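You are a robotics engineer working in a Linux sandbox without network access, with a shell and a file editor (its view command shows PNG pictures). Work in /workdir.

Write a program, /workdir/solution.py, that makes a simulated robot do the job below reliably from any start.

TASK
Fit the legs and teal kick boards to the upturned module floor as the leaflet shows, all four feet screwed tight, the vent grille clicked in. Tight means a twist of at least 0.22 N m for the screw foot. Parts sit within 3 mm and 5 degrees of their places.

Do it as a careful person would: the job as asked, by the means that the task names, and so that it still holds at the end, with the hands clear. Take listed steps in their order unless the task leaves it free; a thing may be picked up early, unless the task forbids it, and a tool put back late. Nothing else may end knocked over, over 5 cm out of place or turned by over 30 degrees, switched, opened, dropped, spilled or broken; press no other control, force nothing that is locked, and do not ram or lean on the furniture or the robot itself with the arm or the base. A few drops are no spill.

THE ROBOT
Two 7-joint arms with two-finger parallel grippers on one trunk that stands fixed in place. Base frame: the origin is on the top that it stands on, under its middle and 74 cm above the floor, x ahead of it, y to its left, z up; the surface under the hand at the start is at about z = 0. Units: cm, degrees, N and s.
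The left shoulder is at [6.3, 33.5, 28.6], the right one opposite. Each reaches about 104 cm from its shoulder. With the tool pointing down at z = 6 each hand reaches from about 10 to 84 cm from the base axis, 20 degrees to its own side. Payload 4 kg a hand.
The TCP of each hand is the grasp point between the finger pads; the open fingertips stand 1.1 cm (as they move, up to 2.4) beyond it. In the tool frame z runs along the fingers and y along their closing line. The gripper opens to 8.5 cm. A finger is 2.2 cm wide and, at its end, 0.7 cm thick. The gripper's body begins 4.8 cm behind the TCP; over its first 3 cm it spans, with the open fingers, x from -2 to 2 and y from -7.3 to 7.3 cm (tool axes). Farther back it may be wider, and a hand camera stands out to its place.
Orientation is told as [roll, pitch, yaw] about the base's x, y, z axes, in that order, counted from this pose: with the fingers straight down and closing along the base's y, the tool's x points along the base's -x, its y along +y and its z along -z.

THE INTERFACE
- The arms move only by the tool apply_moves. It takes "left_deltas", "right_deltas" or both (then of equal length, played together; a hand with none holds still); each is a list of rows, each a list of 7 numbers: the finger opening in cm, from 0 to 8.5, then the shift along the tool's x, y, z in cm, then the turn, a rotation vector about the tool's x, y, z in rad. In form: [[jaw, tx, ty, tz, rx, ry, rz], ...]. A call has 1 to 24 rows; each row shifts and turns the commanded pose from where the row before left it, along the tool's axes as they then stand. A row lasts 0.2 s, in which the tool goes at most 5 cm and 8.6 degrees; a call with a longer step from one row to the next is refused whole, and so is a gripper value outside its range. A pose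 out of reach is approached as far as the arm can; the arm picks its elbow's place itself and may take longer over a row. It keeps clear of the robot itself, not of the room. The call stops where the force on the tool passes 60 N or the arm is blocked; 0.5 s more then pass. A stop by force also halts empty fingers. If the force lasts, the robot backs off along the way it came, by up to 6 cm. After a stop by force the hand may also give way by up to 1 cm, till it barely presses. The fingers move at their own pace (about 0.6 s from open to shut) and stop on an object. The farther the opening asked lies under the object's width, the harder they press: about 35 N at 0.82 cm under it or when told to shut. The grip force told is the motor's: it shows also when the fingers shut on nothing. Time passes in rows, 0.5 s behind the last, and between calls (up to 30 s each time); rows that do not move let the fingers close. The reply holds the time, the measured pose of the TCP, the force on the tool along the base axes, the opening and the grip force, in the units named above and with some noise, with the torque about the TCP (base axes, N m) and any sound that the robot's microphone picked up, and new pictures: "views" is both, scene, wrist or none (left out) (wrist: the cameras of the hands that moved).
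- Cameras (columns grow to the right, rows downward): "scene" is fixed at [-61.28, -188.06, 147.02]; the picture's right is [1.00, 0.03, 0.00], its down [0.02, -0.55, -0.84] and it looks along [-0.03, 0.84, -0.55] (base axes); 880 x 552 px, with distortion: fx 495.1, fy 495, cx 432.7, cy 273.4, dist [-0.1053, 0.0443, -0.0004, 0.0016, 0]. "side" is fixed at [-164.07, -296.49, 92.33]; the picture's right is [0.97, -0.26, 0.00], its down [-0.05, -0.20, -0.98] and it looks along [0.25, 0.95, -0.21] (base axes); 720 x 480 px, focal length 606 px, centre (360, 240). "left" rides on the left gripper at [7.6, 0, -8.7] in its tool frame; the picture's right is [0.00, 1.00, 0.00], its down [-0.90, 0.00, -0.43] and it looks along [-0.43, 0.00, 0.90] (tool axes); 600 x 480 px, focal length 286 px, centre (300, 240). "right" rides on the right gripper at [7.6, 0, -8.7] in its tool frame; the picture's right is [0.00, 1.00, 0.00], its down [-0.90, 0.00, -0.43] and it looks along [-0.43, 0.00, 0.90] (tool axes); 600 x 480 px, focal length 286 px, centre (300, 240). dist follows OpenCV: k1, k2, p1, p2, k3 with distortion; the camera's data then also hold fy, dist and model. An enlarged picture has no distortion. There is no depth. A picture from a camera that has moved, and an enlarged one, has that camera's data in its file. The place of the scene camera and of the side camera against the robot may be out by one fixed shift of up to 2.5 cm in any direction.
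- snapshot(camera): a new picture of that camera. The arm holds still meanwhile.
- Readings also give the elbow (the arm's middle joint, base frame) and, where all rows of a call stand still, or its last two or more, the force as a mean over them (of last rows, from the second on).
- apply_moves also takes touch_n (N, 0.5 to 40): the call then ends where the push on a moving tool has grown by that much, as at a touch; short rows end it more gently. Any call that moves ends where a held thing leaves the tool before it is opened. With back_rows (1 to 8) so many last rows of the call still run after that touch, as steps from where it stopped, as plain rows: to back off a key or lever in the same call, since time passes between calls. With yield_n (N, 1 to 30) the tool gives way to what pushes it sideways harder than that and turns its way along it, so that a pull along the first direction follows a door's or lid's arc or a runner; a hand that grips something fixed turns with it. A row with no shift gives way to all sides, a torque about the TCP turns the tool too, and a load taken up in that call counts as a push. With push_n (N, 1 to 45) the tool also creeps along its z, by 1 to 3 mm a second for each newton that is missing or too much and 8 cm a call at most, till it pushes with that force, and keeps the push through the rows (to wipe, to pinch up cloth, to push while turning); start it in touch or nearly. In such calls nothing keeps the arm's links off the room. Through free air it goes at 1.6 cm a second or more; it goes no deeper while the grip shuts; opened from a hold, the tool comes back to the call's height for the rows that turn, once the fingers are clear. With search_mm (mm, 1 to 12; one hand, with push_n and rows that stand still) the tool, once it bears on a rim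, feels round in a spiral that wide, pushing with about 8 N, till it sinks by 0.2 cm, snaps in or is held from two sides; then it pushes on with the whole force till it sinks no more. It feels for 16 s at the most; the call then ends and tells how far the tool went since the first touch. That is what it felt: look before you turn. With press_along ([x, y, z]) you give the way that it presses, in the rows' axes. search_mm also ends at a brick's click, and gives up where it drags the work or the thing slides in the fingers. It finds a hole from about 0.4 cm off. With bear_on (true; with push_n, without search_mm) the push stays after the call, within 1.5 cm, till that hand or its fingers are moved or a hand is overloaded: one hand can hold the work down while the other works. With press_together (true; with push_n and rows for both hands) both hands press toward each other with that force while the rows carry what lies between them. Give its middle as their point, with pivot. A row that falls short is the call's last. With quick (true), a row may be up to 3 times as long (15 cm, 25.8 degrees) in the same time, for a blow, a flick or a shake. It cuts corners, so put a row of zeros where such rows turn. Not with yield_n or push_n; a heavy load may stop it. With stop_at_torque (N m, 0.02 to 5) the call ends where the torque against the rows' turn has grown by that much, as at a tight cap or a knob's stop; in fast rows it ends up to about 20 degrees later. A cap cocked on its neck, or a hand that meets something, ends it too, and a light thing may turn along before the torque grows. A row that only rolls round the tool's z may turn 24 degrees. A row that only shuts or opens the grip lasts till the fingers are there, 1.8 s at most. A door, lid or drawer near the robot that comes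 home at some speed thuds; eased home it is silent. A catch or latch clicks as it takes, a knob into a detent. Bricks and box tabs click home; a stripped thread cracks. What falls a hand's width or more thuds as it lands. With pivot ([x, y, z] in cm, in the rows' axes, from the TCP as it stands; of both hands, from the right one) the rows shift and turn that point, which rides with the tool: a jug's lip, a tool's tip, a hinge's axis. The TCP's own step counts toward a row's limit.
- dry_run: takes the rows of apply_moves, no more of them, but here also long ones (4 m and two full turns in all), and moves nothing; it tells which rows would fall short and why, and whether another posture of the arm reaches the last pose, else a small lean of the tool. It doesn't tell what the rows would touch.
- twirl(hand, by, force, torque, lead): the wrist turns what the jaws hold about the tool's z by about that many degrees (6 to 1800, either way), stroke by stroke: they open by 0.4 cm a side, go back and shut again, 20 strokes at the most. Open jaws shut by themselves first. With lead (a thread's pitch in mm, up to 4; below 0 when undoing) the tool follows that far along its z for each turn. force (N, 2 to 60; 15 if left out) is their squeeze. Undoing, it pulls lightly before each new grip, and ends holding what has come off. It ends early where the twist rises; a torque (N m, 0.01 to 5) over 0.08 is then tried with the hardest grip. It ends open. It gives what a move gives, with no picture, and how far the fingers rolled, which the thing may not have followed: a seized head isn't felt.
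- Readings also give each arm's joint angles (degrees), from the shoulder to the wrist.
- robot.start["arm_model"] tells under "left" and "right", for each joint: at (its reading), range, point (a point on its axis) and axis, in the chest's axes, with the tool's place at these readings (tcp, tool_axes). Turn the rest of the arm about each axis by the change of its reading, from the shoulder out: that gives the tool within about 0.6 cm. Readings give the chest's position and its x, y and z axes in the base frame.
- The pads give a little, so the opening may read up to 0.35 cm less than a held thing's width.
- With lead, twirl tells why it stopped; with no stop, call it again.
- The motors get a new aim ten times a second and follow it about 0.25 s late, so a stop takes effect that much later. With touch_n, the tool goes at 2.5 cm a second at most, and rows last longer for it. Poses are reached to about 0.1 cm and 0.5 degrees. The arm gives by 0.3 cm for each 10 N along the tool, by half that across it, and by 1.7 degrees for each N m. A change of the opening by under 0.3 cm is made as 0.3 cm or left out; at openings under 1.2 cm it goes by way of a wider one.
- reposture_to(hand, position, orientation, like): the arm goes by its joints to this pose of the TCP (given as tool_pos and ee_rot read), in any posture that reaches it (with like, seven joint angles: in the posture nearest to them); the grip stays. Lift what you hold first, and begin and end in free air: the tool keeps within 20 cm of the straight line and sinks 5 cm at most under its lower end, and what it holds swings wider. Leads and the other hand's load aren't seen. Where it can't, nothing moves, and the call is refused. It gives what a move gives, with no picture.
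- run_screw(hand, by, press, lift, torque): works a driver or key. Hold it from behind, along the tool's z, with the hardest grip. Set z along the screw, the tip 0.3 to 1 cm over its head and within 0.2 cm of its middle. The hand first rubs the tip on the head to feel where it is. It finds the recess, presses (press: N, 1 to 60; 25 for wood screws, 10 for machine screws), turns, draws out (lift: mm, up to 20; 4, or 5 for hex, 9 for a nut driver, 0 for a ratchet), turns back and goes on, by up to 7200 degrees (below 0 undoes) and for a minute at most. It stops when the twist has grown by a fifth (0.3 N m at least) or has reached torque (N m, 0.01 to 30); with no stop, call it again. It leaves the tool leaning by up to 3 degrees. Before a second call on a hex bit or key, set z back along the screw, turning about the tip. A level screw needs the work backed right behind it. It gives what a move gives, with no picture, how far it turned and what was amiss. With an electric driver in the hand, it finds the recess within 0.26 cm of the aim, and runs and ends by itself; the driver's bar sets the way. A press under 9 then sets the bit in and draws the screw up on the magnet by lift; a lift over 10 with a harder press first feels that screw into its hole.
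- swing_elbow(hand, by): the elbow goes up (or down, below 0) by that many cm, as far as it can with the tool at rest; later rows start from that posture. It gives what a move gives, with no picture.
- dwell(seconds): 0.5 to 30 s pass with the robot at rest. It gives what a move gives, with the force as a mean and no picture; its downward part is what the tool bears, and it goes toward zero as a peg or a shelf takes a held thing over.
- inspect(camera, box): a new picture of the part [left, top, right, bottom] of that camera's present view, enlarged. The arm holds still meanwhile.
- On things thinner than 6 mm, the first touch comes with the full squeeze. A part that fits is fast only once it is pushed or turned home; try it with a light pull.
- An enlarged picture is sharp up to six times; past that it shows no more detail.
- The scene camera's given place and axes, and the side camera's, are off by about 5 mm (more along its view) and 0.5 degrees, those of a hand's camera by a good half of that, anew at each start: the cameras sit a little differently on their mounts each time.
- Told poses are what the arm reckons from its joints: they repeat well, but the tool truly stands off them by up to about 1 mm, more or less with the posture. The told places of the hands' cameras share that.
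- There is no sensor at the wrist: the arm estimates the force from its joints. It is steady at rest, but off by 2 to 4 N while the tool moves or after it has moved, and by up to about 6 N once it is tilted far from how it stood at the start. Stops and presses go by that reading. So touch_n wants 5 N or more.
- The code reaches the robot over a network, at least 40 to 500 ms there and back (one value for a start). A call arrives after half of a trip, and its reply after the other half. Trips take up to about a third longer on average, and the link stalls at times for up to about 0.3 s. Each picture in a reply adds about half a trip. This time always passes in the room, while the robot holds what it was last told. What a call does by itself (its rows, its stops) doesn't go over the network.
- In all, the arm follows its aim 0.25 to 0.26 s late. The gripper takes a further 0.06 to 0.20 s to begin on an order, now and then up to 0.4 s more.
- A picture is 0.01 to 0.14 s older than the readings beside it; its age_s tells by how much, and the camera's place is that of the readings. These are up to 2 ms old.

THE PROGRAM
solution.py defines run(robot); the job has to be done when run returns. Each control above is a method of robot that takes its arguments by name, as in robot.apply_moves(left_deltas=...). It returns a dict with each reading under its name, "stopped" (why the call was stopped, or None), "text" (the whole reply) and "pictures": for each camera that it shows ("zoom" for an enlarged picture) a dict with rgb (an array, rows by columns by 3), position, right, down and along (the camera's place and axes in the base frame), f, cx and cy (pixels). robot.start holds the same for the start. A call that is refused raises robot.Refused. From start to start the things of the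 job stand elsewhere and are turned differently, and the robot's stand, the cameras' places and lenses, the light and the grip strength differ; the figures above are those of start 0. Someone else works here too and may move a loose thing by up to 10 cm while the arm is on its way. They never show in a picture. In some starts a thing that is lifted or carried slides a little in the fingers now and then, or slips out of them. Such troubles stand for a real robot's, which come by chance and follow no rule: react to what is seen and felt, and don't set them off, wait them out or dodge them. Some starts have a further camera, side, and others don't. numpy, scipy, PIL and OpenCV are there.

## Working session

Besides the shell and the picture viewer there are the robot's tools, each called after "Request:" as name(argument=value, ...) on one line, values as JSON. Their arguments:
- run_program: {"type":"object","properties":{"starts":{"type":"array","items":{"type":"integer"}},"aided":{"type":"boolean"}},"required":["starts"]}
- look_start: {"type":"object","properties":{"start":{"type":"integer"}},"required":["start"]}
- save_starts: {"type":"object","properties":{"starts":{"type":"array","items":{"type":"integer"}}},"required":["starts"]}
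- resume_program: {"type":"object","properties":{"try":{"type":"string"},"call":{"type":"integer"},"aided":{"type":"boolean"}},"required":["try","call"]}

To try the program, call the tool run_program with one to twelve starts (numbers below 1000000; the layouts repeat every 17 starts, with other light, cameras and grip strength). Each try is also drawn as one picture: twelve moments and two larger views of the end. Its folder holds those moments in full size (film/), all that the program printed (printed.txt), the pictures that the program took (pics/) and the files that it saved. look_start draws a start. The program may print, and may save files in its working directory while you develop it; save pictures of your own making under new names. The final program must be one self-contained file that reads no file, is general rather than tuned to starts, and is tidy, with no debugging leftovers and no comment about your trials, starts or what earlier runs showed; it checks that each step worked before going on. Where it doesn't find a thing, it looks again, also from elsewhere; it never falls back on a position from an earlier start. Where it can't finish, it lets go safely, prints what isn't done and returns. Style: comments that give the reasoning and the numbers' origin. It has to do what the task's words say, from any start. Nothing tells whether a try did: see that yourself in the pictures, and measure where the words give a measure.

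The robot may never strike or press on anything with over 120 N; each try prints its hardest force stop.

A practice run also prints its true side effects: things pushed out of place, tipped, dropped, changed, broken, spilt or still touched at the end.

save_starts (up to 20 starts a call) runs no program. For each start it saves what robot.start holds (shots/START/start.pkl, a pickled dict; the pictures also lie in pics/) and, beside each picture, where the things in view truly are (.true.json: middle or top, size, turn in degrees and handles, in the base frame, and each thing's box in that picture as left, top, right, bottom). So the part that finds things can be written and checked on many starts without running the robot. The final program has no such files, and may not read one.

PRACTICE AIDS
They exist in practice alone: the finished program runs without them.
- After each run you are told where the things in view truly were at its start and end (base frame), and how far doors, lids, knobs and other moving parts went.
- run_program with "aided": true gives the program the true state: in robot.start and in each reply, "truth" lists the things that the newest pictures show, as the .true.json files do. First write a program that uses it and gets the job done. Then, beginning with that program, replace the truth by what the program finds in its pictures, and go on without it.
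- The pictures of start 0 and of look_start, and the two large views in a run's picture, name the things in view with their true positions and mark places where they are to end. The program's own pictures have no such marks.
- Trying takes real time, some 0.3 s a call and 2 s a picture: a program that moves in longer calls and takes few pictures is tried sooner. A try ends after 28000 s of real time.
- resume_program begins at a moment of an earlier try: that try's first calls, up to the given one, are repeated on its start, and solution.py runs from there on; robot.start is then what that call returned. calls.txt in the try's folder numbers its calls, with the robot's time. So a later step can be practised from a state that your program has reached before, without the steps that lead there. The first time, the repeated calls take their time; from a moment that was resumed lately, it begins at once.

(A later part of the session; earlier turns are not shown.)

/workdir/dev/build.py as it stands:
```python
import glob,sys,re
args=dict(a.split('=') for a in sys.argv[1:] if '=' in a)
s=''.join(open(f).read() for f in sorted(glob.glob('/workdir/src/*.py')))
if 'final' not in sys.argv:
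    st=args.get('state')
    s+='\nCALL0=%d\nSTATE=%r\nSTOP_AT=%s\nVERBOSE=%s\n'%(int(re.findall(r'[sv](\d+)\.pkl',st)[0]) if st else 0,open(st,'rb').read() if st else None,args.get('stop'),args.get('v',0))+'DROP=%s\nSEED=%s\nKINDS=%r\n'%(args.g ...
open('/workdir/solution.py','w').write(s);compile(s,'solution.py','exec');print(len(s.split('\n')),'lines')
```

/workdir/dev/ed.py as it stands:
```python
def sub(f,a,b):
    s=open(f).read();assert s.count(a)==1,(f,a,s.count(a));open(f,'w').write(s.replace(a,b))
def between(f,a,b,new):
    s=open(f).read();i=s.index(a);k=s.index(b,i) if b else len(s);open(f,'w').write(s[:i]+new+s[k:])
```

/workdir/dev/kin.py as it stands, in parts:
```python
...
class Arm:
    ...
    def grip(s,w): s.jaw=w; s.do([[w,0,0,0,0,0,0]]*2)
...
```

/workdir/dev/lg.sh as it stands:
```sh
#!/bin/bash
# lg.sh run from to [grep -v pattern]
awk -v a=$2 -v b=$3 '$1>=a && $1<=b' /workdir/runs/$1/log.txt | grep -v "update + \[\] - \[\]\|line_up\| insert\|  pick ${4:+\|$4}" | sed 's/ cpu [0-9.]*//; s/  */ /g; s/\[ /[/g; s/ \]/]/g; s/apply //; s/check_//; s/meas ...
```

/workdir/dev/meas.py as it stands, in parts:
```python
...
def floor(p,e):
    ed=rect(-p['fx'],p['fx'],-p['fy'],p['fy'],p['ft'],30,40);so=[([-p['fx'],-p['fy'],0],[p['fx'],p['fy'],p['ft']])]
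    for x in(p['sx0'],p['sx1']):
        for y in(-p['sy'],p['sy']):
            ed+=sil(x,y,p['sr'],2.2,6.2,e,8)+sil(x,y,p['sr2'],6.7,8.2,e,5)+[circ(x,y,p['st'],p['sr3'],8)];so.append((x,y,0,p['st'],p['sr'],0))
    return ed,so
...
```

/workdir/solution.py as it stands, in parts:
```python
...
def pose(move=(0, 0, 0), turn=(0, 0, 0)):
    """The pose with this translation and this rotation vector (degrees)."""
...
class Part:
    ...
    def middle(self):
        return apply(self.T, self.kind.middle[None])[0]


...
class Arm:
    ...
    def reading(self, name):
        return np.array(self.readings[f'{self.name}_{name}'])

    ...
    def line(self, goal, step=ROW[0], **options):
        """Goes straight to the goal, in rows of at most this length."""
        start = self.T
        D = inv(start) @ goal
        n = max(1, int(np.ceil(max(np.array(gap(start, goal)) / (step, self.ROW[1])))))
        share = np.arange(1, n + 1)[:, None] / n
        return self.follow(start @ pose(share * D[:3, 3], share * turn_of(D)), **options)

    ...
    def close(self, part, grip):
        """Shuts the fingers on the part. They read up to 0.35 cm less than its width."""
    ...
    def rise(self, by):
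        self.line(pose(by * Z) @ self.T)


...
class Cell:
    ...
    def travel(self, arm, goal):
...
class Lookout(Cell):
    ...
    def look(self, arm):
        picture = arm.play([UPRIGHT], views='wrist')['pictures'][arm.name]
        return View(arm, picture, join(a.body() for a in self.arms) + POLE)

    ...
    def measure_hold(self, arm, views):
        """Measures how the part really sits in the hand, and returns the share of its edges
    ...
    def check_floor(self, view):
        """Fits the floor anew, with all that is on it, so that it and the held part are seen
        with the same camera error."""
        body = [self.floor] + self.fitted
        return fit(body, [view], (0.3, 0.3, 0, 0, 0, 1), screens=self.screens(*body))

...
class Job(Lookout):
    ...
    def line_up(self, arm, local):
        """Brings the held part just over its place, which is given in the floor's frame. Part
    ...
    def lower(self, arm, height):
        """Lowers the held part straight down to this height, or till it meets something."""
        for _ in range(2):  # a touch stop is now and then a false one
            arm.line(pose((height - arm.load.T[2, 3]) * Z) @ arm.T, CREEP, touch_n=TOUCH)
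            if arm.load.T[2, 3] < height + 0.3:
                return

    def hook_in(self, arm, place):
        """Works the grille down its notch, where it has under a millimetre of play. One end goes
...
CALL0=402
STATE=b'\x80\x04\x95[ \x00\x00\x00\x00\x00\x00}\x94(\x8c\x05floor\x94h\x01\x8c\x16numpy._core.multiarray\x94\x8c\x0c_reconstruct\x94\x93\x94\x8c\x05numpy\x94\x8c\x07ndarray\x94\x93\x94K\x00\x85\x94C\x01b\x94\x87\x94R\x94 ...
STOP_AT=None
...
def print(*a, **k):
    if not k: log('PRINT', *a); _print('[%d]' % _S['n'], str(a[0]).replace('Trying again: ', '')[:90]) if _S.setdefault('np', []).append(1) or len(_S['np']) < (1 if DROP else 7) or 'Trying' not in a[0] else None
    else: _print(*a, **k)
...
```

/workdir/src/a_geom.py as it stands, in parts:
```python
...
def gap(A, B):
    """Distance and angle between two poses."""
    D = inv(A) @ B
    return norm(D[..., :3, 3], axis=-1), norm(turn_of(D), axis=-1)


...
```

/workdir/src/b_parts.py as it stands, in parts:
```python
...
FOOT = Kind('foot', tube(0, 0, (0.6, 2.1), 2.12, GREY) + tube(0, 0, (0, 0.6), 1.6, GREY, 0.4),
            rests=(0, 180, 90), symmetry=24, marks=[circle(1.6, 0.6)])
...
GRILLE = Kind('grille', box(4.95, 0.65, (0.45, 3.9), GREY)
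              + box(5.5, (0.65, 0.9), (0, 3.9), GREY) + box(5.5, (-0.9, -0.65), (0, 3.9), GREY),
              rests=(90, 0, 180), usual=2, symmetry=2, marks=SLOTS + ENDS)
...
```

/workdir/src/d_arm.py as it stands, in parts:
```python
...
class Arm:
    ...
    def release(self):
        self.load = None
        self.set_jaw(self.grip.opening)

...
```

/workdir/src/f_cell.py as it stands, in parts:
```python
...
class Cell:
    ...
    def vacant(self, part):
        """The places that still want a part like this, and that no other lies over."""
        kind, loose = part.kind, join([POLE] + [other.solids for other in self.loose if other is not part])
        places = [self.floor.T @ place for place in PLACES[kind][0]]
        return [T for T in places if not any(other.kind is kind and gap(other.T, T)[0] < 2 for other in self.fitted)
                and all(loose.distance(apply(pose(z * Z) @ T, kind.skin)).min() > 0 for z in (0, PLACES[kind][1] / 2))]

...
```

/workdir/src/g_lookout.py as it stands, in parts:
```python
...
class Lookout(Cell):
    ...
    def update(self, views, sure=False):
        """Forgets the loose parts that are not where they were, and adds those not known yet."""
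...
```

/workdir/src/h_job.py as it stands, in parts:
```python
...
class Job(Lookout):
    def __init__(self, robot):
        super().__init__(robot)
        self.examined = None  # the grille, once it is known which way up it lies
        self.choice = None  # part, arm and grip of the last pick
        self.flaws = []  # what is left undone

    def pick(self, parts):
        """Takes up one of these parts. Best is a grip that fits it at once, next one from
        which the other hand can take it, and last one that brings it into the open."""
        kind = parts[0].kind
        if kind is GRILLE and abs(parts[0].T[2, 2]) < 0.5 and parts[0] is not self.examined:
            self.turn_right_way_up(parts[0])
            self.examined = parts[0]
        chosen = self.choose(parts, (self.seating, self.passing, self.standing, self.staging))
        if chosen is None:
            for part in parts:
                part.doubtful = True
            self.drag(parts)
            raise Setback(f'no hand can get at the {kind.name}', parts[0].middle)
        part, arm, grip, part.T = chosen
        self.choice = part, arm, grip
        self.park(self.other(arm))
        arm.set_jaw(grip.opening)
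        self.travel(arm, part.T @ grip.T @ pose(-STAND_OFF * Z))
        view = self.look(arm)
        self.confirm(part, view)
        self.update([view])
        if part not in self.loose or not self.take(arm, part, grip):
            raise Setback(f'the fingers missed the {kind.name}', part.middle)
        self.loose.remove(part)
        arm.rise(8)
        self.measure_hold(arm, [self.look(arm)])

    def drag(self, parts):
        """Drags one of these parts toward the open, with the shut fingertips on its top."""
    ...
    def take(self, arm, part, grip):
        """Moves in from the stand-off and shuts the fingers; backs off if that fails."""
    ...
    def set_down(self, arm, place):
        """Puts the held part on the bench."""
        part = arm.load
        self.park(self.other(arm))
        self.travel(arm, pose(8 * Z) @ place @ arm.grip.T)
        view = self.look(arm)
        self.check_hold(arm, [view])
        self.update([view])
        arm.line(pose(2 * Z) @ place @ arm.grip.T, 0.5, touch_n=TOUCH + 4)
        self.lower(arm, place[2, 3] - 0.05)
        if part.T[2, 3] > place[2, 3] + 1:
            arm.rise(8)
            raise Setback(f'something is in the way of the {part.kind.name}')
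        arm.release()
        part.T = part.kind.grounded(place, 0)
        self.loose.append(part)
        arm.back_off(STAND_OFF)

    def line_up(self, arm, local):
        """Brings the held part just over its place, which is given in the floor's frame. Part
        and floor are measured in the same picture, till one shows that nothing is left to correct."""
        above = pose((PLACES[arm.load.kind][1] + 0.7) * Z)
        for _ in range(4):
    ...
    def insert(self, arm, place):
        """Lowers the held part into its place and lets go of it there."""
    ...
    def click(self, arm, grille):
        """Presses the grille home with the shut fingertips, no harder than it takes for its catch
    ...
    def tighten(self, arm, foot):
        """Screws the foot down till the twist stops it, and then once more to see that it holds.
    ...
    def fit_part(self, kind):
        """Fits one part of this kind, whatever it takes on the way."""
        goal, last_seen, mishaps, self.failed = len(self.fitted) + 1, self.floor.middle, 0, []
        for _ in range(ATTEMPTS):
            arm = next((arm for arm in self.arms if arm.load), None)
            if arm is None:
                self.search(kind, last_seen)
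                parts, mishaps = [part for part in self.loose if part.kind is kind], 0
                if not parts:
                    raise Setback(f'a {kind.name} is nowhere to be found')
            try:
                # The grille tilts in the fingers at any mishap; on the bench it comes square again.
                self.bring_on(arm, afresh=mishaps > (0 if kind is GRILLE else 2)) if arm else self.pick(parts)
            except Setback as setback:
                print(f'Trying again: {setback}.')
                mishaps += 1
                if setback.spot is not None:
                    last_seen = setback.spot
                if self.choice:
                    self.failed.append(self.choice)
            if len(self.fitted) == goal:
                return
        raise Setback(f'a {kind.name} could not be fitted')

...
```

```bash
cd /workdir; W=170 dev/lg.sh 039_start306 400 600 travel | sed 's/the force on the tool changed by as much as was asked.*//; s/(left hand)//; s/(right hand)//' | head -120
```

```text
402 0s === fit_part grille
402 0s INJECTED DROP grille [23.13 -4.94 13.27]
404 1647s PRINT Trying again: the grille slipped out of the fingers.
419 1694s . r swing 0 {'by': 20} [5.75 14.36 16.31] F [-3.9 -0.5 -1.5] w 8.51 
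420 1696s recognise grille [-2. 11.9 2.] 1 None
423 1712s update + [('grille', [21.7, -8.2, 2.0], 1.0)] - []
433 1744s recognise grille [21.7 -8.2 2.] 3 (array([23.23, -4.98, 5.82]), array([0.01, -0.06, 1.]))
433 1744s choose [23.23 -4.98 5.82] right grip [0. 0. 3.64] [0. 0. -1.] q [61. 25. 129. -7. 24. -22.]
437 1770s confirm 0.92 [-0.07 -0.04 -0.]
439 1774s . r 9 {'touch_n': 10.0} [23.18 -5.11 7.57] F [-2.6 -1.1 -2.4] w 3.8 
442 1778s hold m 0.81 d [-0.03 -0.03 0.2] [0.06 2.61 -0.12] at [23.13 -5.04 13.4]
443 1780s PRINT Trying again: the right hand did not get there (out of reach).
443 1780s useful_place right
443 1780s choose [31. -32. 1.95] left grip [0. 0. 3.64] [0. 0. -1.] q [-69. 70. 37. 0. 74. -69.]
443 1780s set_down right 
445 1786s hold m 0.81 d [-0.21 -0.03 0.12] [0.01 0. 0.05] at [30.76 -32.14 9.57]
446 1790s . r 12 {'touch_n': 12.0} [31.28 -32.08 5.9] F [-4.1 0.4 -1.2] w 1.79 
447 1793s . r 9 {'touch_n': 8.0} [31.3 -32.09 3.88] F [-2.5 0.9 -2.4] w 1.79 
456 1813s recognise grille [31. -32. 2.] 3 (array([31.24, -32.04, 1.95]), array([0., -0., 1.]))
456 1813s choose [31.24 -32.04 1.95] right grip [0.36 0. 3.84] [-0.26 0. -0.97] q [2. 34. 127. 1. 34. 1.]
459 1834s confirm 0.88 [-0.05 0.04 0.]
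461 1838s . r 9 {'touch_n': 10.0} [31.58 -32. 3.88] F [-2. 0.7 1.5] w 3.8 
464 1842s hold m 0.87 d [-0.02 -0.07 -0.01] [-0.11 -0. 0.42] at [31.18 -31.92 10.02]
466 1847s hold m 0.80 d [-0.08 0. 0.14] [-0.07 -0. -0.15] at [23.16 -5.01 12.44]
470 1852s hold m 0.70 d [-0.81 -0. 0.09] [0.24 -3.87 0.03] at [23.17 -5.75 10.41]
470 1852s floor m 0.23 [-0.27 -0.19 -0.43]
474 1858s hold m 0.76 d [0.76 0.02 -0.14] [0.04 9.02 -0.29] at [22.84 -4.18 10.14]
474 1858s PRINT Trying again: the grille has slid in the fingers.
474 1858s useful_place right
474 1858s choose [31. -32. 1.95] left grip [0. 0. 3.64] [0. 0. -1.] q [-69. 70. 37. 0. 74. -69.]
474 1858s set_down right 
476 1864s hold m 0.87 d [0.09 -0.01 -0.15] [0.05 0. 0.29] at [31.1 -32.01 10.]
477 1868s . r 13 {'touch_n': 12.0} [31.45 -32.09 5.62] F [-3.1 -1. -2.] w 1.79 
478 1871s . r 8 {'touch_n': 8.0} [31.48 -32.04 3.77] F [-2.3 0.1 -1.8] w 1.79 
487 1890s recognise grille [31. -32. 2.] 3 (array([30.99, -32. , 1.95]), array([-0., 0., 1.]))
487 1890s choose [30.99 -32. 1.95] right grip [-0.36 0. 3.84] [0.26 0. -0.97] q [2. 34. 128. 1. 33. 1.]
490 1911s confirm 0.87 [-0.02 0.06 0.]
492 1915s . r 9 {'touch_n': 10.0} [31.35 -31.94 3.73] F [-2.1 0. -2.4] w 3.84 
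495 1920s hold m 0.89 d [-0.08 -0.07 -0.14] [-0.12 0. 0.44] at [31.01 -31.91 10.06]
497 1925s hold m 0.82 d [0.11 -0.01 -0.03] [0.2 -0. -0.24] at [22.96 -4.85 12.57]
501 1930s hold m 0.78 d [-0.18 0.01 -0.02] [0.24 6.55 -0.05] at [22.88 -5.36 10.24]
501 1930s floor m 0.22 [-0.33 -0.13 1.55]
505 1935s hold m 0.80 d [-0.08 0.04 0.01] [0.1 4.37 0.12] at [22.38 -5.5 10.25]
505 1935s floor m 0.29 [-0.2 -0.31 -0.08]
509 1941s hold m 0.76 d [0.02 -0.02 -0.06] [-0. -0. 0.08] at [22.3 -5.64 10.34]
509 1941s floor m 0.29 [0.1 0.16 1.01]
512 1945s hold m 0.75 d [-0. -0.04 0.] [0.16 0. 0.06] at [22.39 -5.72 10.28]
512 1945s floor m 0.27 [-0.1 0.15 -0.02]
519 1955s . r 7 {'touch_n': 14.0} [22.38 -4.88 11.51] F [-3.9 0.1 -1.6] w 1.79 stopped in row 7 : 
520 1956s . r 4 {'touch_n': 14.0} [22.36 -5.15 11.13] F [-2.7 2.5 8.8] w 1.79 
521 1958s . r 5 {'touch_n': 14.0} [22.4 -4.94 10.37] F [-3.7 2. 18.6] w 1.79 
522 1960s . r 4 {'touch_n': 14.0} [22.38 -4.99 10.34] F [-1.2 0.4 0.7] w 1.79 stopped in row 4 : 
523 1962s . r 6 {'touch_n': 14.0} [22.35 -5. 10.33] F [-2.3 3.6 0.2] w 1.79 stopped in row 4 : 
524 1964s . r 11 {'touch_n': 14.0} [22.51 -5.13 9.57] F [-0.7 -0.9 -0.1] w 1.79 stopped in row 7 : 
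525 1966s . r 10 {'touch_n': 8.0} [22.49 -5.1 9.57] F [0.4 -0.4 -1.7] w 1.79 stopped in row 3 : 
526 1968s . r 10 {'touch_n': 8.0} [22.49 -5.11 9.55] F [-0.5 -0.3 -0.1] w 1.79 stopped in row 3 : 
527 1985s . r 2 {'push_n': 8.0, 'search_mm': 3} [22.57 -5.07 9.51] F [-5.7 -0.7 5.2] w 1.79 the right tool went since the first touch: [0.08, 0.02, -0.05]
528 1986s . r 10 {'touch_n': 8.0} [22.67 -5.14 9.49] F [-2.8 -2.2 0.5] w 1.79 stopped in row 3 : 
529 1988s . r 10 {'touch_n': 8.0} [22.68 -5.12 9.5] F [-2.4 -0.4 -1.2] w 1.79 stopped in row 3 : 
530 1989s hold m 0.60 d [-0.46 0.04 0.54] [0.05 -12.35 0.36] at [22.71 -6.61 7.75]
531 1991s PRINT Trying again: the grille did not go in.
531 1991s useful_place right
531 1991s choose [31. -32. 1.95] left grip [0. 0. 3.64] [0. 0. -1.] q [-69. 70. 37. 0. 74. -69.]
531 1991s set_down right 
533 1996s hold m 0.50 d [0.34 -0.03 0.64] [0.2 6.98 0.21] at [31.18 -31.96 9.16]
534 2000s . r 11 {'touch_n': 12.0} [32.26 -32.01 6.53] F [-1.3 0.4 -1.2] w 1.79 
535 2003s . r 9 {'touch_n': 8.0} [32.27 -31.98 5.37] F [-1.6 0. 1.1] w 1.79 stopped in row 8 : 
536 2004s . r 4 {'touch_n': 8.0} [32.25 -31.98 5.32] F [-4.1 0.7 -1.2] w 1.79 stopped in row 4 : 
545 2025s recognise grille [31. -32. 2.] 3 (array([31.75, -31.97, 1.95]), array([0., -0., 1.]))
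545 2025s choose [31.75 -31.97 1.95] right grip [1.16 0. 3.84] [-0.26 0. -0.97] q [2. 35. 125. 0. 35. 0.]
548 2045s confirm 0.87 [-0.03 -0.02 0.]
550 2050s . r 9 {'touch_n': 10.0} [32.94 -31.9 3.84] F [-4.5 -0.8 -0.3] w 3.84 
553 2053s hold m 0.89 d [-0.1 -0.06 0.03] [0. 0. 0.07] at [31.63 -31.95 9.99]
555 2059s hold m 0.80 d [0.1 -0.02 -0.02] [-0.03 -0. -0.15] at [22.16 -5.54 12.49]
559 2064s hold m 0.83 d [-0.01 0.01 0.03] [-0.16 0. 0.13] at [22.39 -5.66 10.21]
559 2064s floor m 0.23 [0.02 0.06 0.22]
566 2074s . r 7 {'touch_n': 14.0} [22.44 -4.33 12.3] F [-3. 1. -1.3] w 1.79 stopped in row 6 : 
567 2076s . r 6 {'touch_n': 14.0} [22.4 -4.14 12.04] F [-2.1 -0.5 -2.9] w 1.79 stopped in row 5 : 
568 2078s . r 7 {'touch_n': 14.0} [22.45 -4.23 11.82] F [-2.3 0.8 -0.7] w 1.79 stopped in row 5 : 
569 2080s . r 8 {'touch_n': 14.0} [22.4 -4.2 11.54] F [-2.2 1.3 0.3] w 1.79 stopped in row 5 : 
570 2082s . r 9 {'touch_n': 14.0} [22.38 -4.29 11.28] F [-2.9 -0.7 -0.1] w 1.79 stopped in row 5 : 
571 2084s . r 13 {'touch_n': 14.0} [22.41 -4.27 10.86] F [-3.3 0. -0.5] w 1.79 stopped in row 6 : 
572 2085s . r 14 {'touch_n': 8.0} [22.41 -4.18 10.73] F [-2.8 -1.8 -0.9] w 1.79 stopped in row 4 : 
573 2087s . r 13 {'touch_n': 8.0} [22.42 -4.2 10.72] F [-3.1 -0.4 2.] w 1.79 stopped in row 3 : 
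574 2104s . r 2 {'push_n': 8.0, 'search_mm': 3} [22.11 -4.9 10.22] F [-2.1 -2.3 10.2] w 1.79 the right tool went since the first touch: [-0.29, -0.66, -0.48]
575 2106s . r 11 {'touch_n': 8.0} [22.11 -4.89 10.23] F [-0.3 0.1 0.5] w 1.79 stopped in row 3 : 
576 2108s . r 11 {'touch_n': 8.0} [22.11 -4.88 10.23] F [-1.2 0.1 -1.7] w 1.79 stopped in row 3 : 
577 2109s hold m 0.81 d [-0.24 0.05 0.04] [0.05 20.42 0.17] at [22.14 -6.26 8.33]
578 2110s PRINT Trying again: the grille did not go in.
578 2110s useful_place right
578 2110s choose [31. -32. 1.95] left grip [0. 0. 3.64] [0. 0. -1.] q [-69. 70. 37. 0. 74. -69.]
578 2110s set_down right 
580 2116s hold m 0.91 d [0.04 -0.03 -0.08] [-0.1 0. -0.05] at [30.93 -31.98 10.05]
581 2120s . r 13 {'touch_n': 12.0} [32.94 -32.01 5.14] F [-4.1 -0.4 -4.] w 1.79 
582 2123s . r 8 {'touch_n': 8.0} [32.98 -32.03 3.24] F [-1.8 -1.6 -0.7] w 1.79 
591 2143s recognise grille [31. -32. 2.] 3 (array([31.19, -31.96, 1.95]), array([0., 0., 1.]))
591 2143s choose [31.19 -31.96 1.95] right grip [-0.44 0. 3.84] [-0.26 0. -0.97] q [2. 33. 129. 1. 33. 1.]
594 2161s confirm 0.88 [0.02 0.01 0.]
596 2166s . r 9 {'touch_n': 10.0} [30.87 -31.95 3.81] F [-3.5 -0.7 -2.] w 3.8 
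599 2169s hold m 0.85 d [-0.2 -0.08 -0.03] [-0.17 0. 0.16] at [31.1 -31.86 10.03]
```

View /workdir/runs/039_start306/film.png

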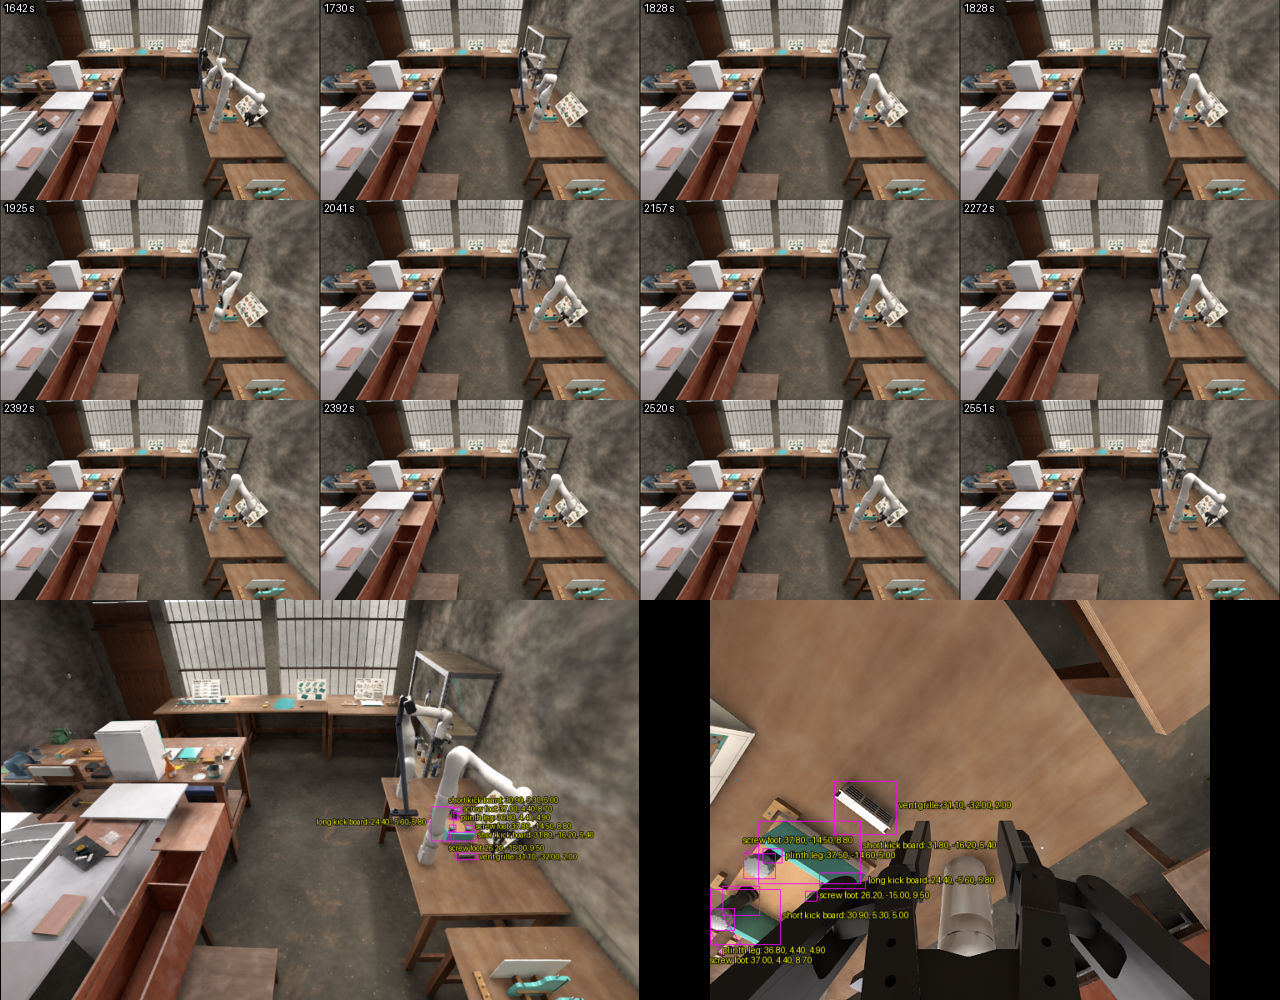

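```bash
cd /workdir; awk '$1>=402 && $1<=444' runs/039_start306/log.txt | grep -i "heard\|snap\|thud" | cut -c1-330; grep -h -i "heard" runs/035*/log.txt | sed 's/.*heard/heard/' | cut -c1-90 | sort | uniq -c | sort -rn | head; python dev/ov.py 039_start306 437 442 466 cols=3
```

```text
     12 heard: snap
      1 heard: thud
```

View /workdir/pics/m.png

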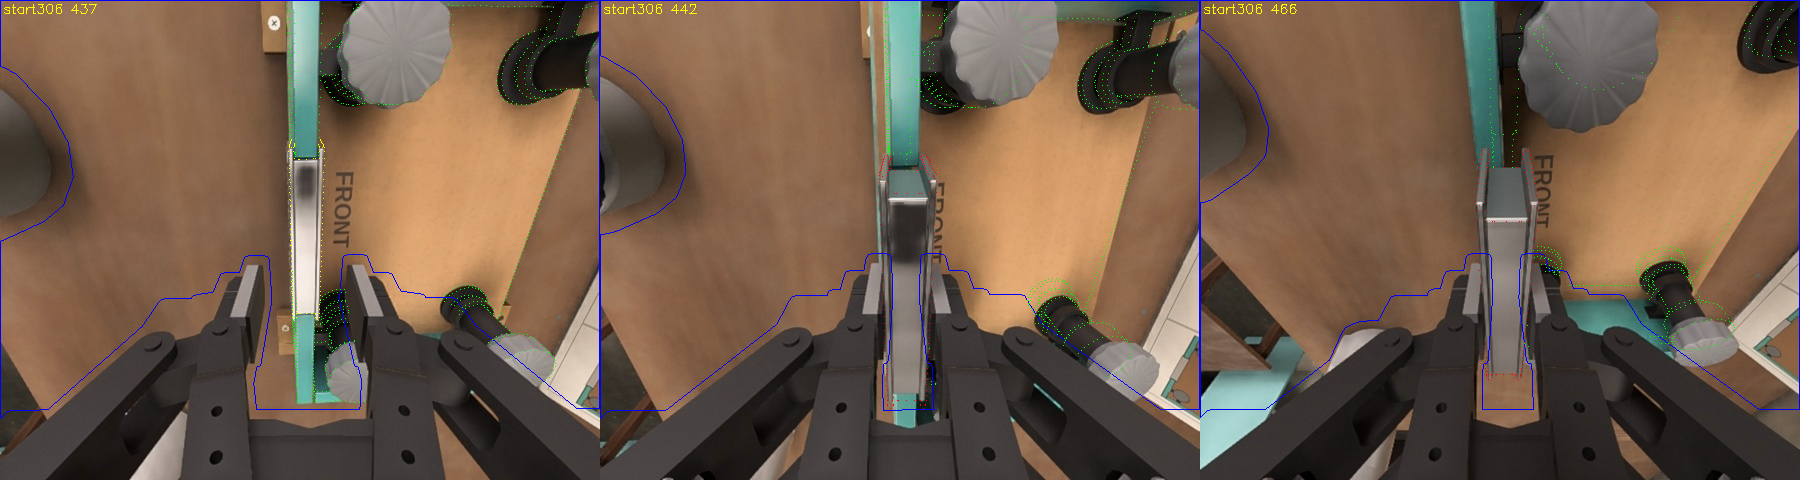

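```bash
cd /workdir; python - <<'P'
import sys; sys.path.insert(0,'dev')
from ed import *
f='src/h_job.py'
sub(f,'''        self.choice = None  # part, arm and grip of the last pick
''','''        self.choice = None  # part, arm and grip of the last pick
        self.placed = False  # whether the present part has been in its place before
''')
sub(f,'''        self.update([view])
        if part not in self.loose or not self.take(arm, part, grip):
''','''        self.update([view])
        for place in self.vacant(part):  # one that has fallen into its place is not pulled out again
            off, angle = gap(place @ kind.symmetry, part.T)
            if off.max() < 0.5 and angle.min() < 9 and part in self.loose and not self.placed:
                self.loose.remove(part)
                return self.secure(arm, part, place)
        if part not in self.loose or not self.take(arm, part, grip):
''')
sub(f,'''        arm.release()
        part.T = self.floor.T @ local
        self.fitted.append(part)
        fast = kind is FOOT and self.tighten(arm, part) or kind is GRILLE and self.click(arm, part)
''','''        arm.release()
        self.secure(arm, part, self.floor.T @ local)

    def secure(self, arm, part, place):
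        """Screws down or clicks in a part that stands in its place, and checks it."""
        part.T, self.placed = place, True
        self.fitted.append(part)
        fast = part.kind is FOOT and self.tighten(arm, part) or part.kind is GRILLE and self.click(arm, part)
''')
sub(f,'''        goal, last_seen, mishaps, self.failed = len(self.fitted) + 1, self.floor.middle, 0, []
''','''        goal, last_seen, mishaps = len(self.fitted) + 1, self.floor.middle, 0
        self.failed, self.placed = [], False
''')
P
python dev/build.py drop=0.3 seed=5 state=dev/st/s0402.pkl
```

```text
1946 lines
```

Request:
resume_program(try="035_start306", call=402)

```text
start 306: the program ran to its end; ended at 1812 s after 69 calls; force stops 0; side effects: none; picture: runs/040_start306/film.png
truly, at the start (base frame, cm): plinth leg middle [14.7, -36.0, 2.8], turned 165.0 degrees; plinth leg middle [14.7, -45.3, 2.8], turned -38.0 degrees; plinth leg middle [57.4, -43.3, 2.8], turned -99.0 degrees; plinth leg middle [32.2, -26.2, 2.8], turned -107.0 degrees; short kick board middle [34.5, 18.0, 3.4], turned 0.0 degrees; short kick board middle [34.5, 27.0, 3.4], turned 0.0 degrees; long kick board middle [35.5, 35.8, 3.4], turned 0.0 degrees; screw foot middle [35.3, -37.6, 1.1], turned 139.0 degrees; screw foot middle [23.7, -40.9, 1.1], turned -39.0 degrees; screw foot middle [47.3, -10.5, 1.1], turned -102.0 degrees; vent grille middle [44.4, -33.1, 0.9], turned 115.0 degrees; plinth leaflet middle [61.9, -8.2, 13.3], turned -90.0 degrees; module floor middle [32.5, -5.0, 4.3], turned -90.0 degrees
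truly, at the end (base frame, cm): plinth leg middle [38.3, 4.5, 4.6], turned 90.0 degrees; plinth leg middle [26.6, -14.5, 4.6], turned 68.0 degrees; plinth leg middle [26.6, 4.5, 4.6], turned -61.0 degrees; short kick board middle [32.4, 5.8, 4.7], turned 180.0 degrees; short kick board middle [32.4, -15.9, 4.7], turned 0.0 degrees; long kick board middle [25.5, -5.0, 4.7], turned -90.0 degrees; screw foot middle [26.7, -14.5, 8.4], turned -166.0 degrees; screw foot middle [38.2, 4.5, 8.4], turned -165.0 degrees; screw foot middle [26.6, 4.5, 8.4], turned 47.0 degrees; screw foot middle [38.3, -14.5, 8.4], turned 133.0 degrees; vent grille middle [23.2, -5.0, 5.7], turned 90.0 degrees
[471] Done: legs, kick boards, feet and grille are fitted.
```

```bash
cd /workdir; W=170 dev/lg.sh 040_start306 433 600 travel | sed 's/the force on the tool changed by as much as was asked.*//' | head -20; cat > dev/x_pull.py <<'P'
def _exp(self, arm, part, place):
    rng=np.random.default_rng(1);grip=arm.grip;seat=arm.T
    for k,(name,step,opt) in enumerate([('slow',0.5,{}),('yield',0.5,dict(yield_n=3))]*4+[('fast',4.6,{})]*3):
        T=arm.T@pose((rng.uniform(-.15,.15),rng.uniform(-.1,.1),0),(0,rng.uniform(-1,1),rng.uniform(-1,1)))
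        arm.line(T);arm.close(part,grip);self.measure_hold(arm,[self.look(arm)]);F=[]
        if name=='fast': arm.rise(8)
        else:
            for h in (2,2.5):
                arm.line(pose(h*Z)@arm.T,step,**opt);F.append(arm.reading('force'))
            arm.rise(3.5)
        v=self.look(arm);before=arm.grip.T;self.measure_hold(arm,[v]);T0=self.floor.T;m=self.check_floor(v)
        print('Trying',name,np.array(F).round().tolist(),'slid',np.round(gap(before,arm.grip.T),1),'floor %.2f'%m,np.round(gap(T0,self.floor.T),2),flush=True)
        if m<0.35: raise SystemExit
        self.travel(arm,pose(7*Z)@place@arm.grip.T);self.line_up(arm,inv(self.floor.T)@place);self.hook_in(arm,self.floor.T@(inv(T0)@place));self.lower(arm,place[2,3]+0.1)
        self.measure_hold(arm,[self.look(arm)]);grip=arm.grip;print('   in at %.2f'%(part.middle[2]-5.65),flush=True)
        arm.release()
    raise SystemExit
Job.secure=_exp
P
python dev/build.py state=dev/st/s0402.pkl; cat dev/x_pull.py >> solution.py
```

```text
434 1753s . r 9 {'touch_n': 10.0} [23.1 -4.55 9.52] F [-4.2 -1.5 -0.4] w 3.84 
437 1757s hold m 0.76 d [-0.12 -0.08 -0.02] [-0.18 0. 0.] at [23.01 -5.07 15.93]
439 1760s hold m 0.88 d [0.01 -0.02 0.02] [-0.1 -0. 0.05] at [23.15 -4.87 12.61]
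443 1766s hold m 0.82 d [0.01 0.02 0.] [-0.08 -0. -0.12] at [23.17 -4.93 10.24]
443 1766s floor m 0.56 [-0.07 -0.04 0.24]
447 1771s hold m 0.82 d [-0. 0.01 0.] [-0.07 0. 0.03] at [23.01 -5.02 10.29]
447 1771s floor m 0.58 [0.05 0.05 -0.26]
451 1777s . r 7 {'touch_n': 14.0} [23.15 -4.92 10.8] F [-3.5 0.6 -1.2] w 1.79 
452 1779s . r 3 {'touch_n': 14.0} [23.18 -5.47 10.91] F [-1.9 0.5 -0.7] w 1.79 
453 1780s . r 4 {'touch_n': 14.0} [23.16 -4.95 10.19] F [-0.8 -0.3 0.4] w 1.79 
454 1782s . r 3 {'touch_n': 14.0} [23.2 -5.07 9.65] F [-2.5 0.9 -0.3] w 1.79 
455 1784s . r 3 {'touch_n': 14.0} [23.19 -4.83 9.14] F [-4.8 0.6 -0.8] w 1.79 
456 1786s . r 5 {'touch_n': 14.0} [23.21 -4.82 7.91] F [-2.4 0.3 -0.6] w 1.79 
457 1787s . r 3 {'touch_n': 8.0} [23.2 -4.83 7.48] F [-3.4 -0.5 0.3] w 1.79 
458 1788s hold m 0.75 d [0. 0.03 -0.] [0.11 0. 0.15] at [23.15 -4.93 5.79]
459 1790s click right grille
465 1800s . r 11 {'touch_n': 8.0} [23.17 -5.03 10.11] F [-3.7 -0.6 0.6] w 0.0 
466 1802s . r 14 {'touch_n': 20} [23.17 -5.01 9.97] F [-1.5 -0.3 -1.6] w 0.0 stopped in row 8 (right hand): 
470 1808s floor m 0.73 [-0.01 -0.02 -0.03]
470 1808s in_place grille True [0.01 -0.04 -0.15 0.36]
1946 lines
```

Request:
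resume_program(try="035_start306", call=402)

```text
start 306: the program ran to its end; ended at 2100 s after 305 calls; force stops 0; side effects: none; picture: runs/041_start306/film.png
truly, at the start (base frame, cm): plinth leg middle [14.7, -36.0, 2.8], turned 165.0 degrees; plinth leg middle [14.7, -45.3, 2.8], turned -38.0 degrees; plinth leg middle [57.4, -43.3, 2.8], turned -99.0 degrees; plinth leg middle [32.2, -26.2, 2.8], turned -107.0 degrees; short kick board middle [34.5, 18.0, 3.4], turned 0.0 degrees; short kick board middle [34.5, 27.0, 3.4], turned 0.0 degrees; long kick board middle [35.5, 35.8, 3.4], turned 0.0 degrees; screw foot middle [35.3, -37.6, 1.1], turned 139.0 degrees; screw foot middle [23.7, -40.9, 1.1], turned -39.0 degrees; screw foot middle [47.3, -10.5, 1.1], turned -102.0 degrees; vent grille middle [44.4, -33.1, 0.9], turned 115.0 degrees; plinth leaflet middle [61.9, -8.2, 13.3], turned -90.0 degrees; module floor middle [32.5, -5.0, 4.3], turned -90.0 degrees
truly, at the end (base frame, cm): plinth leg middle [38.3, 4.5, 4.6], turned 90.0 degrees; plinth leg middle [26.6, -14.4, 4.6], turned 68.0 degrees; plinth leg middle [38.3, -14.5, 4.6], turned -53.0 degrees; plinth leg middle [26.6, 4.5, 4.6], turned -61.0 degrees; short kick board middle [32.5, 5.9, 4.7], turned 180.0 degrees; short kick board middle [32.4, -15.9, 4.7], turned 0.0 degrees; long kick board middle [25.4, -5.0, 4.7], turned -90.0 degrees; screw foot middle [26.6, -14.5, 8.4], turned -166.0 degrees; screw foot middle [38.3, 4.5, 8.4], turned -165.0 degrees; screw foot middle [26.7, 4.5, 8.4], turned 47.0 degrees; screw foot middle [38.2, -14.5, 8.4], turned 133.0 degrees; vent grille middle [23.1, -5.1, 5.8], turned 90.0 degrees; module floor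 middle [32.4, -5.0, 4.3], turned -90.0 degrees; plinth leaflet middle [61.9, -8.2, 13.3], turned -90.0 degrees
Trying slow [[1.0, 0.0, -2.0], [-0.0, -0.0, -0.0]] slid [0. 0.] floor 0.58 [0.08 0.09]
   in at 0.44
Trying yield [[0.0, 1.0, -0.0], [0.0, 0.0, 0.0]] slid [0.3 0. ] floor 0.62 [0.02 0.04]
   in at 0.17
Trying slow [[-1.0, -0.0, 1.0], [-1.0, -1.0, 0.0]] slid [0.  0.1] floor 0.65 [0.02 0.02]
   in at 0.19
Trying yield [[1.0, 0.0, 0.0], [-0.0, -1.0, -1.0]] slid [0.  0.1] floor 0.62 [0.07 0.14]
   in at 0.15
Trying slow [[-1.0, -2.0, 0.0], [-0.0, 1.0, 0.0]] slid [0.  0.1] floor 0.63 [0.01 0.02]
   in at 0.17
Trying yield [[0.0, 2.0, -0.0], [0.0, -0.0, 1.0]] slid [0.  0.2] floor 0.60 [0.03 0.03]
   in at 0.21
Trying slow [[0.0, -1.0, 1.0], [0.0, -1.0, 0.0]] slid [0. 0.] floor 0.57 [0.   0.04]
   in at 0.17
Trying yield [[0.0, -1.0, -1.0], [-1.0, -1.0, 0.0]] slid [0.  0.1] floor 0.57 [0.01 0.01]
   in at 0.15
Trying fast [] slid [0.  0.1] floor 0.65 [0.04 0.19]
   in at 0.17
Trying fast [] slid [0. 0.] floor 0.64 [0.01 0.13]
   in at 0.19
Trying fast [] slid [0. 0.] floor 0.66 [0.05 0.13]
   in at 0.17
```

```bash
cd /workdir; sed -i "s/\[('slow',0.5,{}),('yield',0.5,dict(yield_n=3))\]\*4+\[('fast',4.6,{})\]\*3/[('yield',0.5,dict(yield_n=3))]*4+[('slow',0.5,{})]*2+[('fast',4.6,{})]*2/; s/(0,rng.uniform(-1,1),rng.uniform(-1,1))/((-1)**k*3.5,rng.uniform(-1,1),rng.uniform(-1,1))/" dev/x_pull.py; python dev/build.py state=dev/st/s0402.pkl; cat dev/x_pull.py >> solution.py
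```

```text
1946 lines
```

Request:
resume_program(try="035_start306", call=402)

```text
start 306: the program ran to its end; ended at 1764 s after 78 calls; force stops 0; side effects: plinth vent is still touched; picture: runs/042_start306/film.png
truly, at the start (base frame, cm): plinth leg middle [14.7, -36.0, 2.8], turned 165.0 degrees; plinth leg middle [14.7, -45.3, 2.8], turned -38.0 degrees; plinth leg middle [57.4, -43.3, 2.8], turned -99.0 degrees; plinth leg middle [32.2, -26.2, 2.8], turned -107.0 degrees; short kick board middle [34.5, 18.0, 3.4], turned 0.0 degrees; short kick board middle [34.5, 27.0, 3.4], turned 0.0 degrees; long kick board middle [35.5, 35.8, 3.4], turned 0.0 degrees; screw foot middle [35.3, -37.6, 1.1], turned 139.0 degrees; screw foot middle [23.7, -40.9, 1.1], turned -39.0 degrees; screw foot middle [47.3, -10.5, 1.1], turned -102.0 degrees; vent grille middle [44.4, -33.1, 0.9], turned 115.0 degrees; plinth leaflet middle [61.9, -8.2, 13.3], turned -90.0 degrees; module floor middle [32.5, -5.0, 4.3], turned -90.0 degrees
truly, at the end (base frame, cm): plinth leg middle [38.0, 4.9, 7.8], turned 89.0 degrees; plinth leg middle [26.2, -14.1, 7.5], turned 68.0 degrees; plinth leg middle [37.8, -14.0, 5.7], turned -53.0 degrees; short kick board middle [32.3, 6.2, 8.9], turned 180.0 degrees; short kick board middle [32.1, -15.4, 6.5], turned 1.0 degrees; long kick board middle [25.4, -4.8, 10.5], turned -91.0 degrees; screw foot middle [26.9, -14.5, 11.3], turned -165.0 degrees; screw foot middle [38.5, 4.5, 11.6], turned -164.0 degrees; screw foot middle [27.1, 4.4, 13.4], turned 47.0 degrees; screw foot middle [38.4, -14.4, 9.4], turned 133.0 degrees; vent grille middle [23.3, -5.1, 13.8], turned 90.0 degrees; module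 floor middle [32.1, -4.5, 7.3], turned -90.0 degrees; plinth leaflet middle [61.9, -8.2, 13.3], turned -90.0 degrees
Trying yield [[2.0, -2.0, -0.0], [0.0, -2.0, -0.0]] slid [0. 0.] floor 0.58 [0.09 0.02]
   in at 0.38
Trying yield [[2.0, -1.0, -1.0], [-1.0, 1.0, -0.0]] slid [0.  0.5] floor 0.63 [0.01 0.19]
   in at 0.14
Trying yield [[-3.0, -0.0, -2.0], [0.0, 0.0, -7.0]] slid [0.1 0.3] floor 0.28 [0.29 0.37]
```

```bash
cd /workdir; python dev/build.py drop=0.3 seed=5 wrong=0.5
```

```text
1946 lines
```

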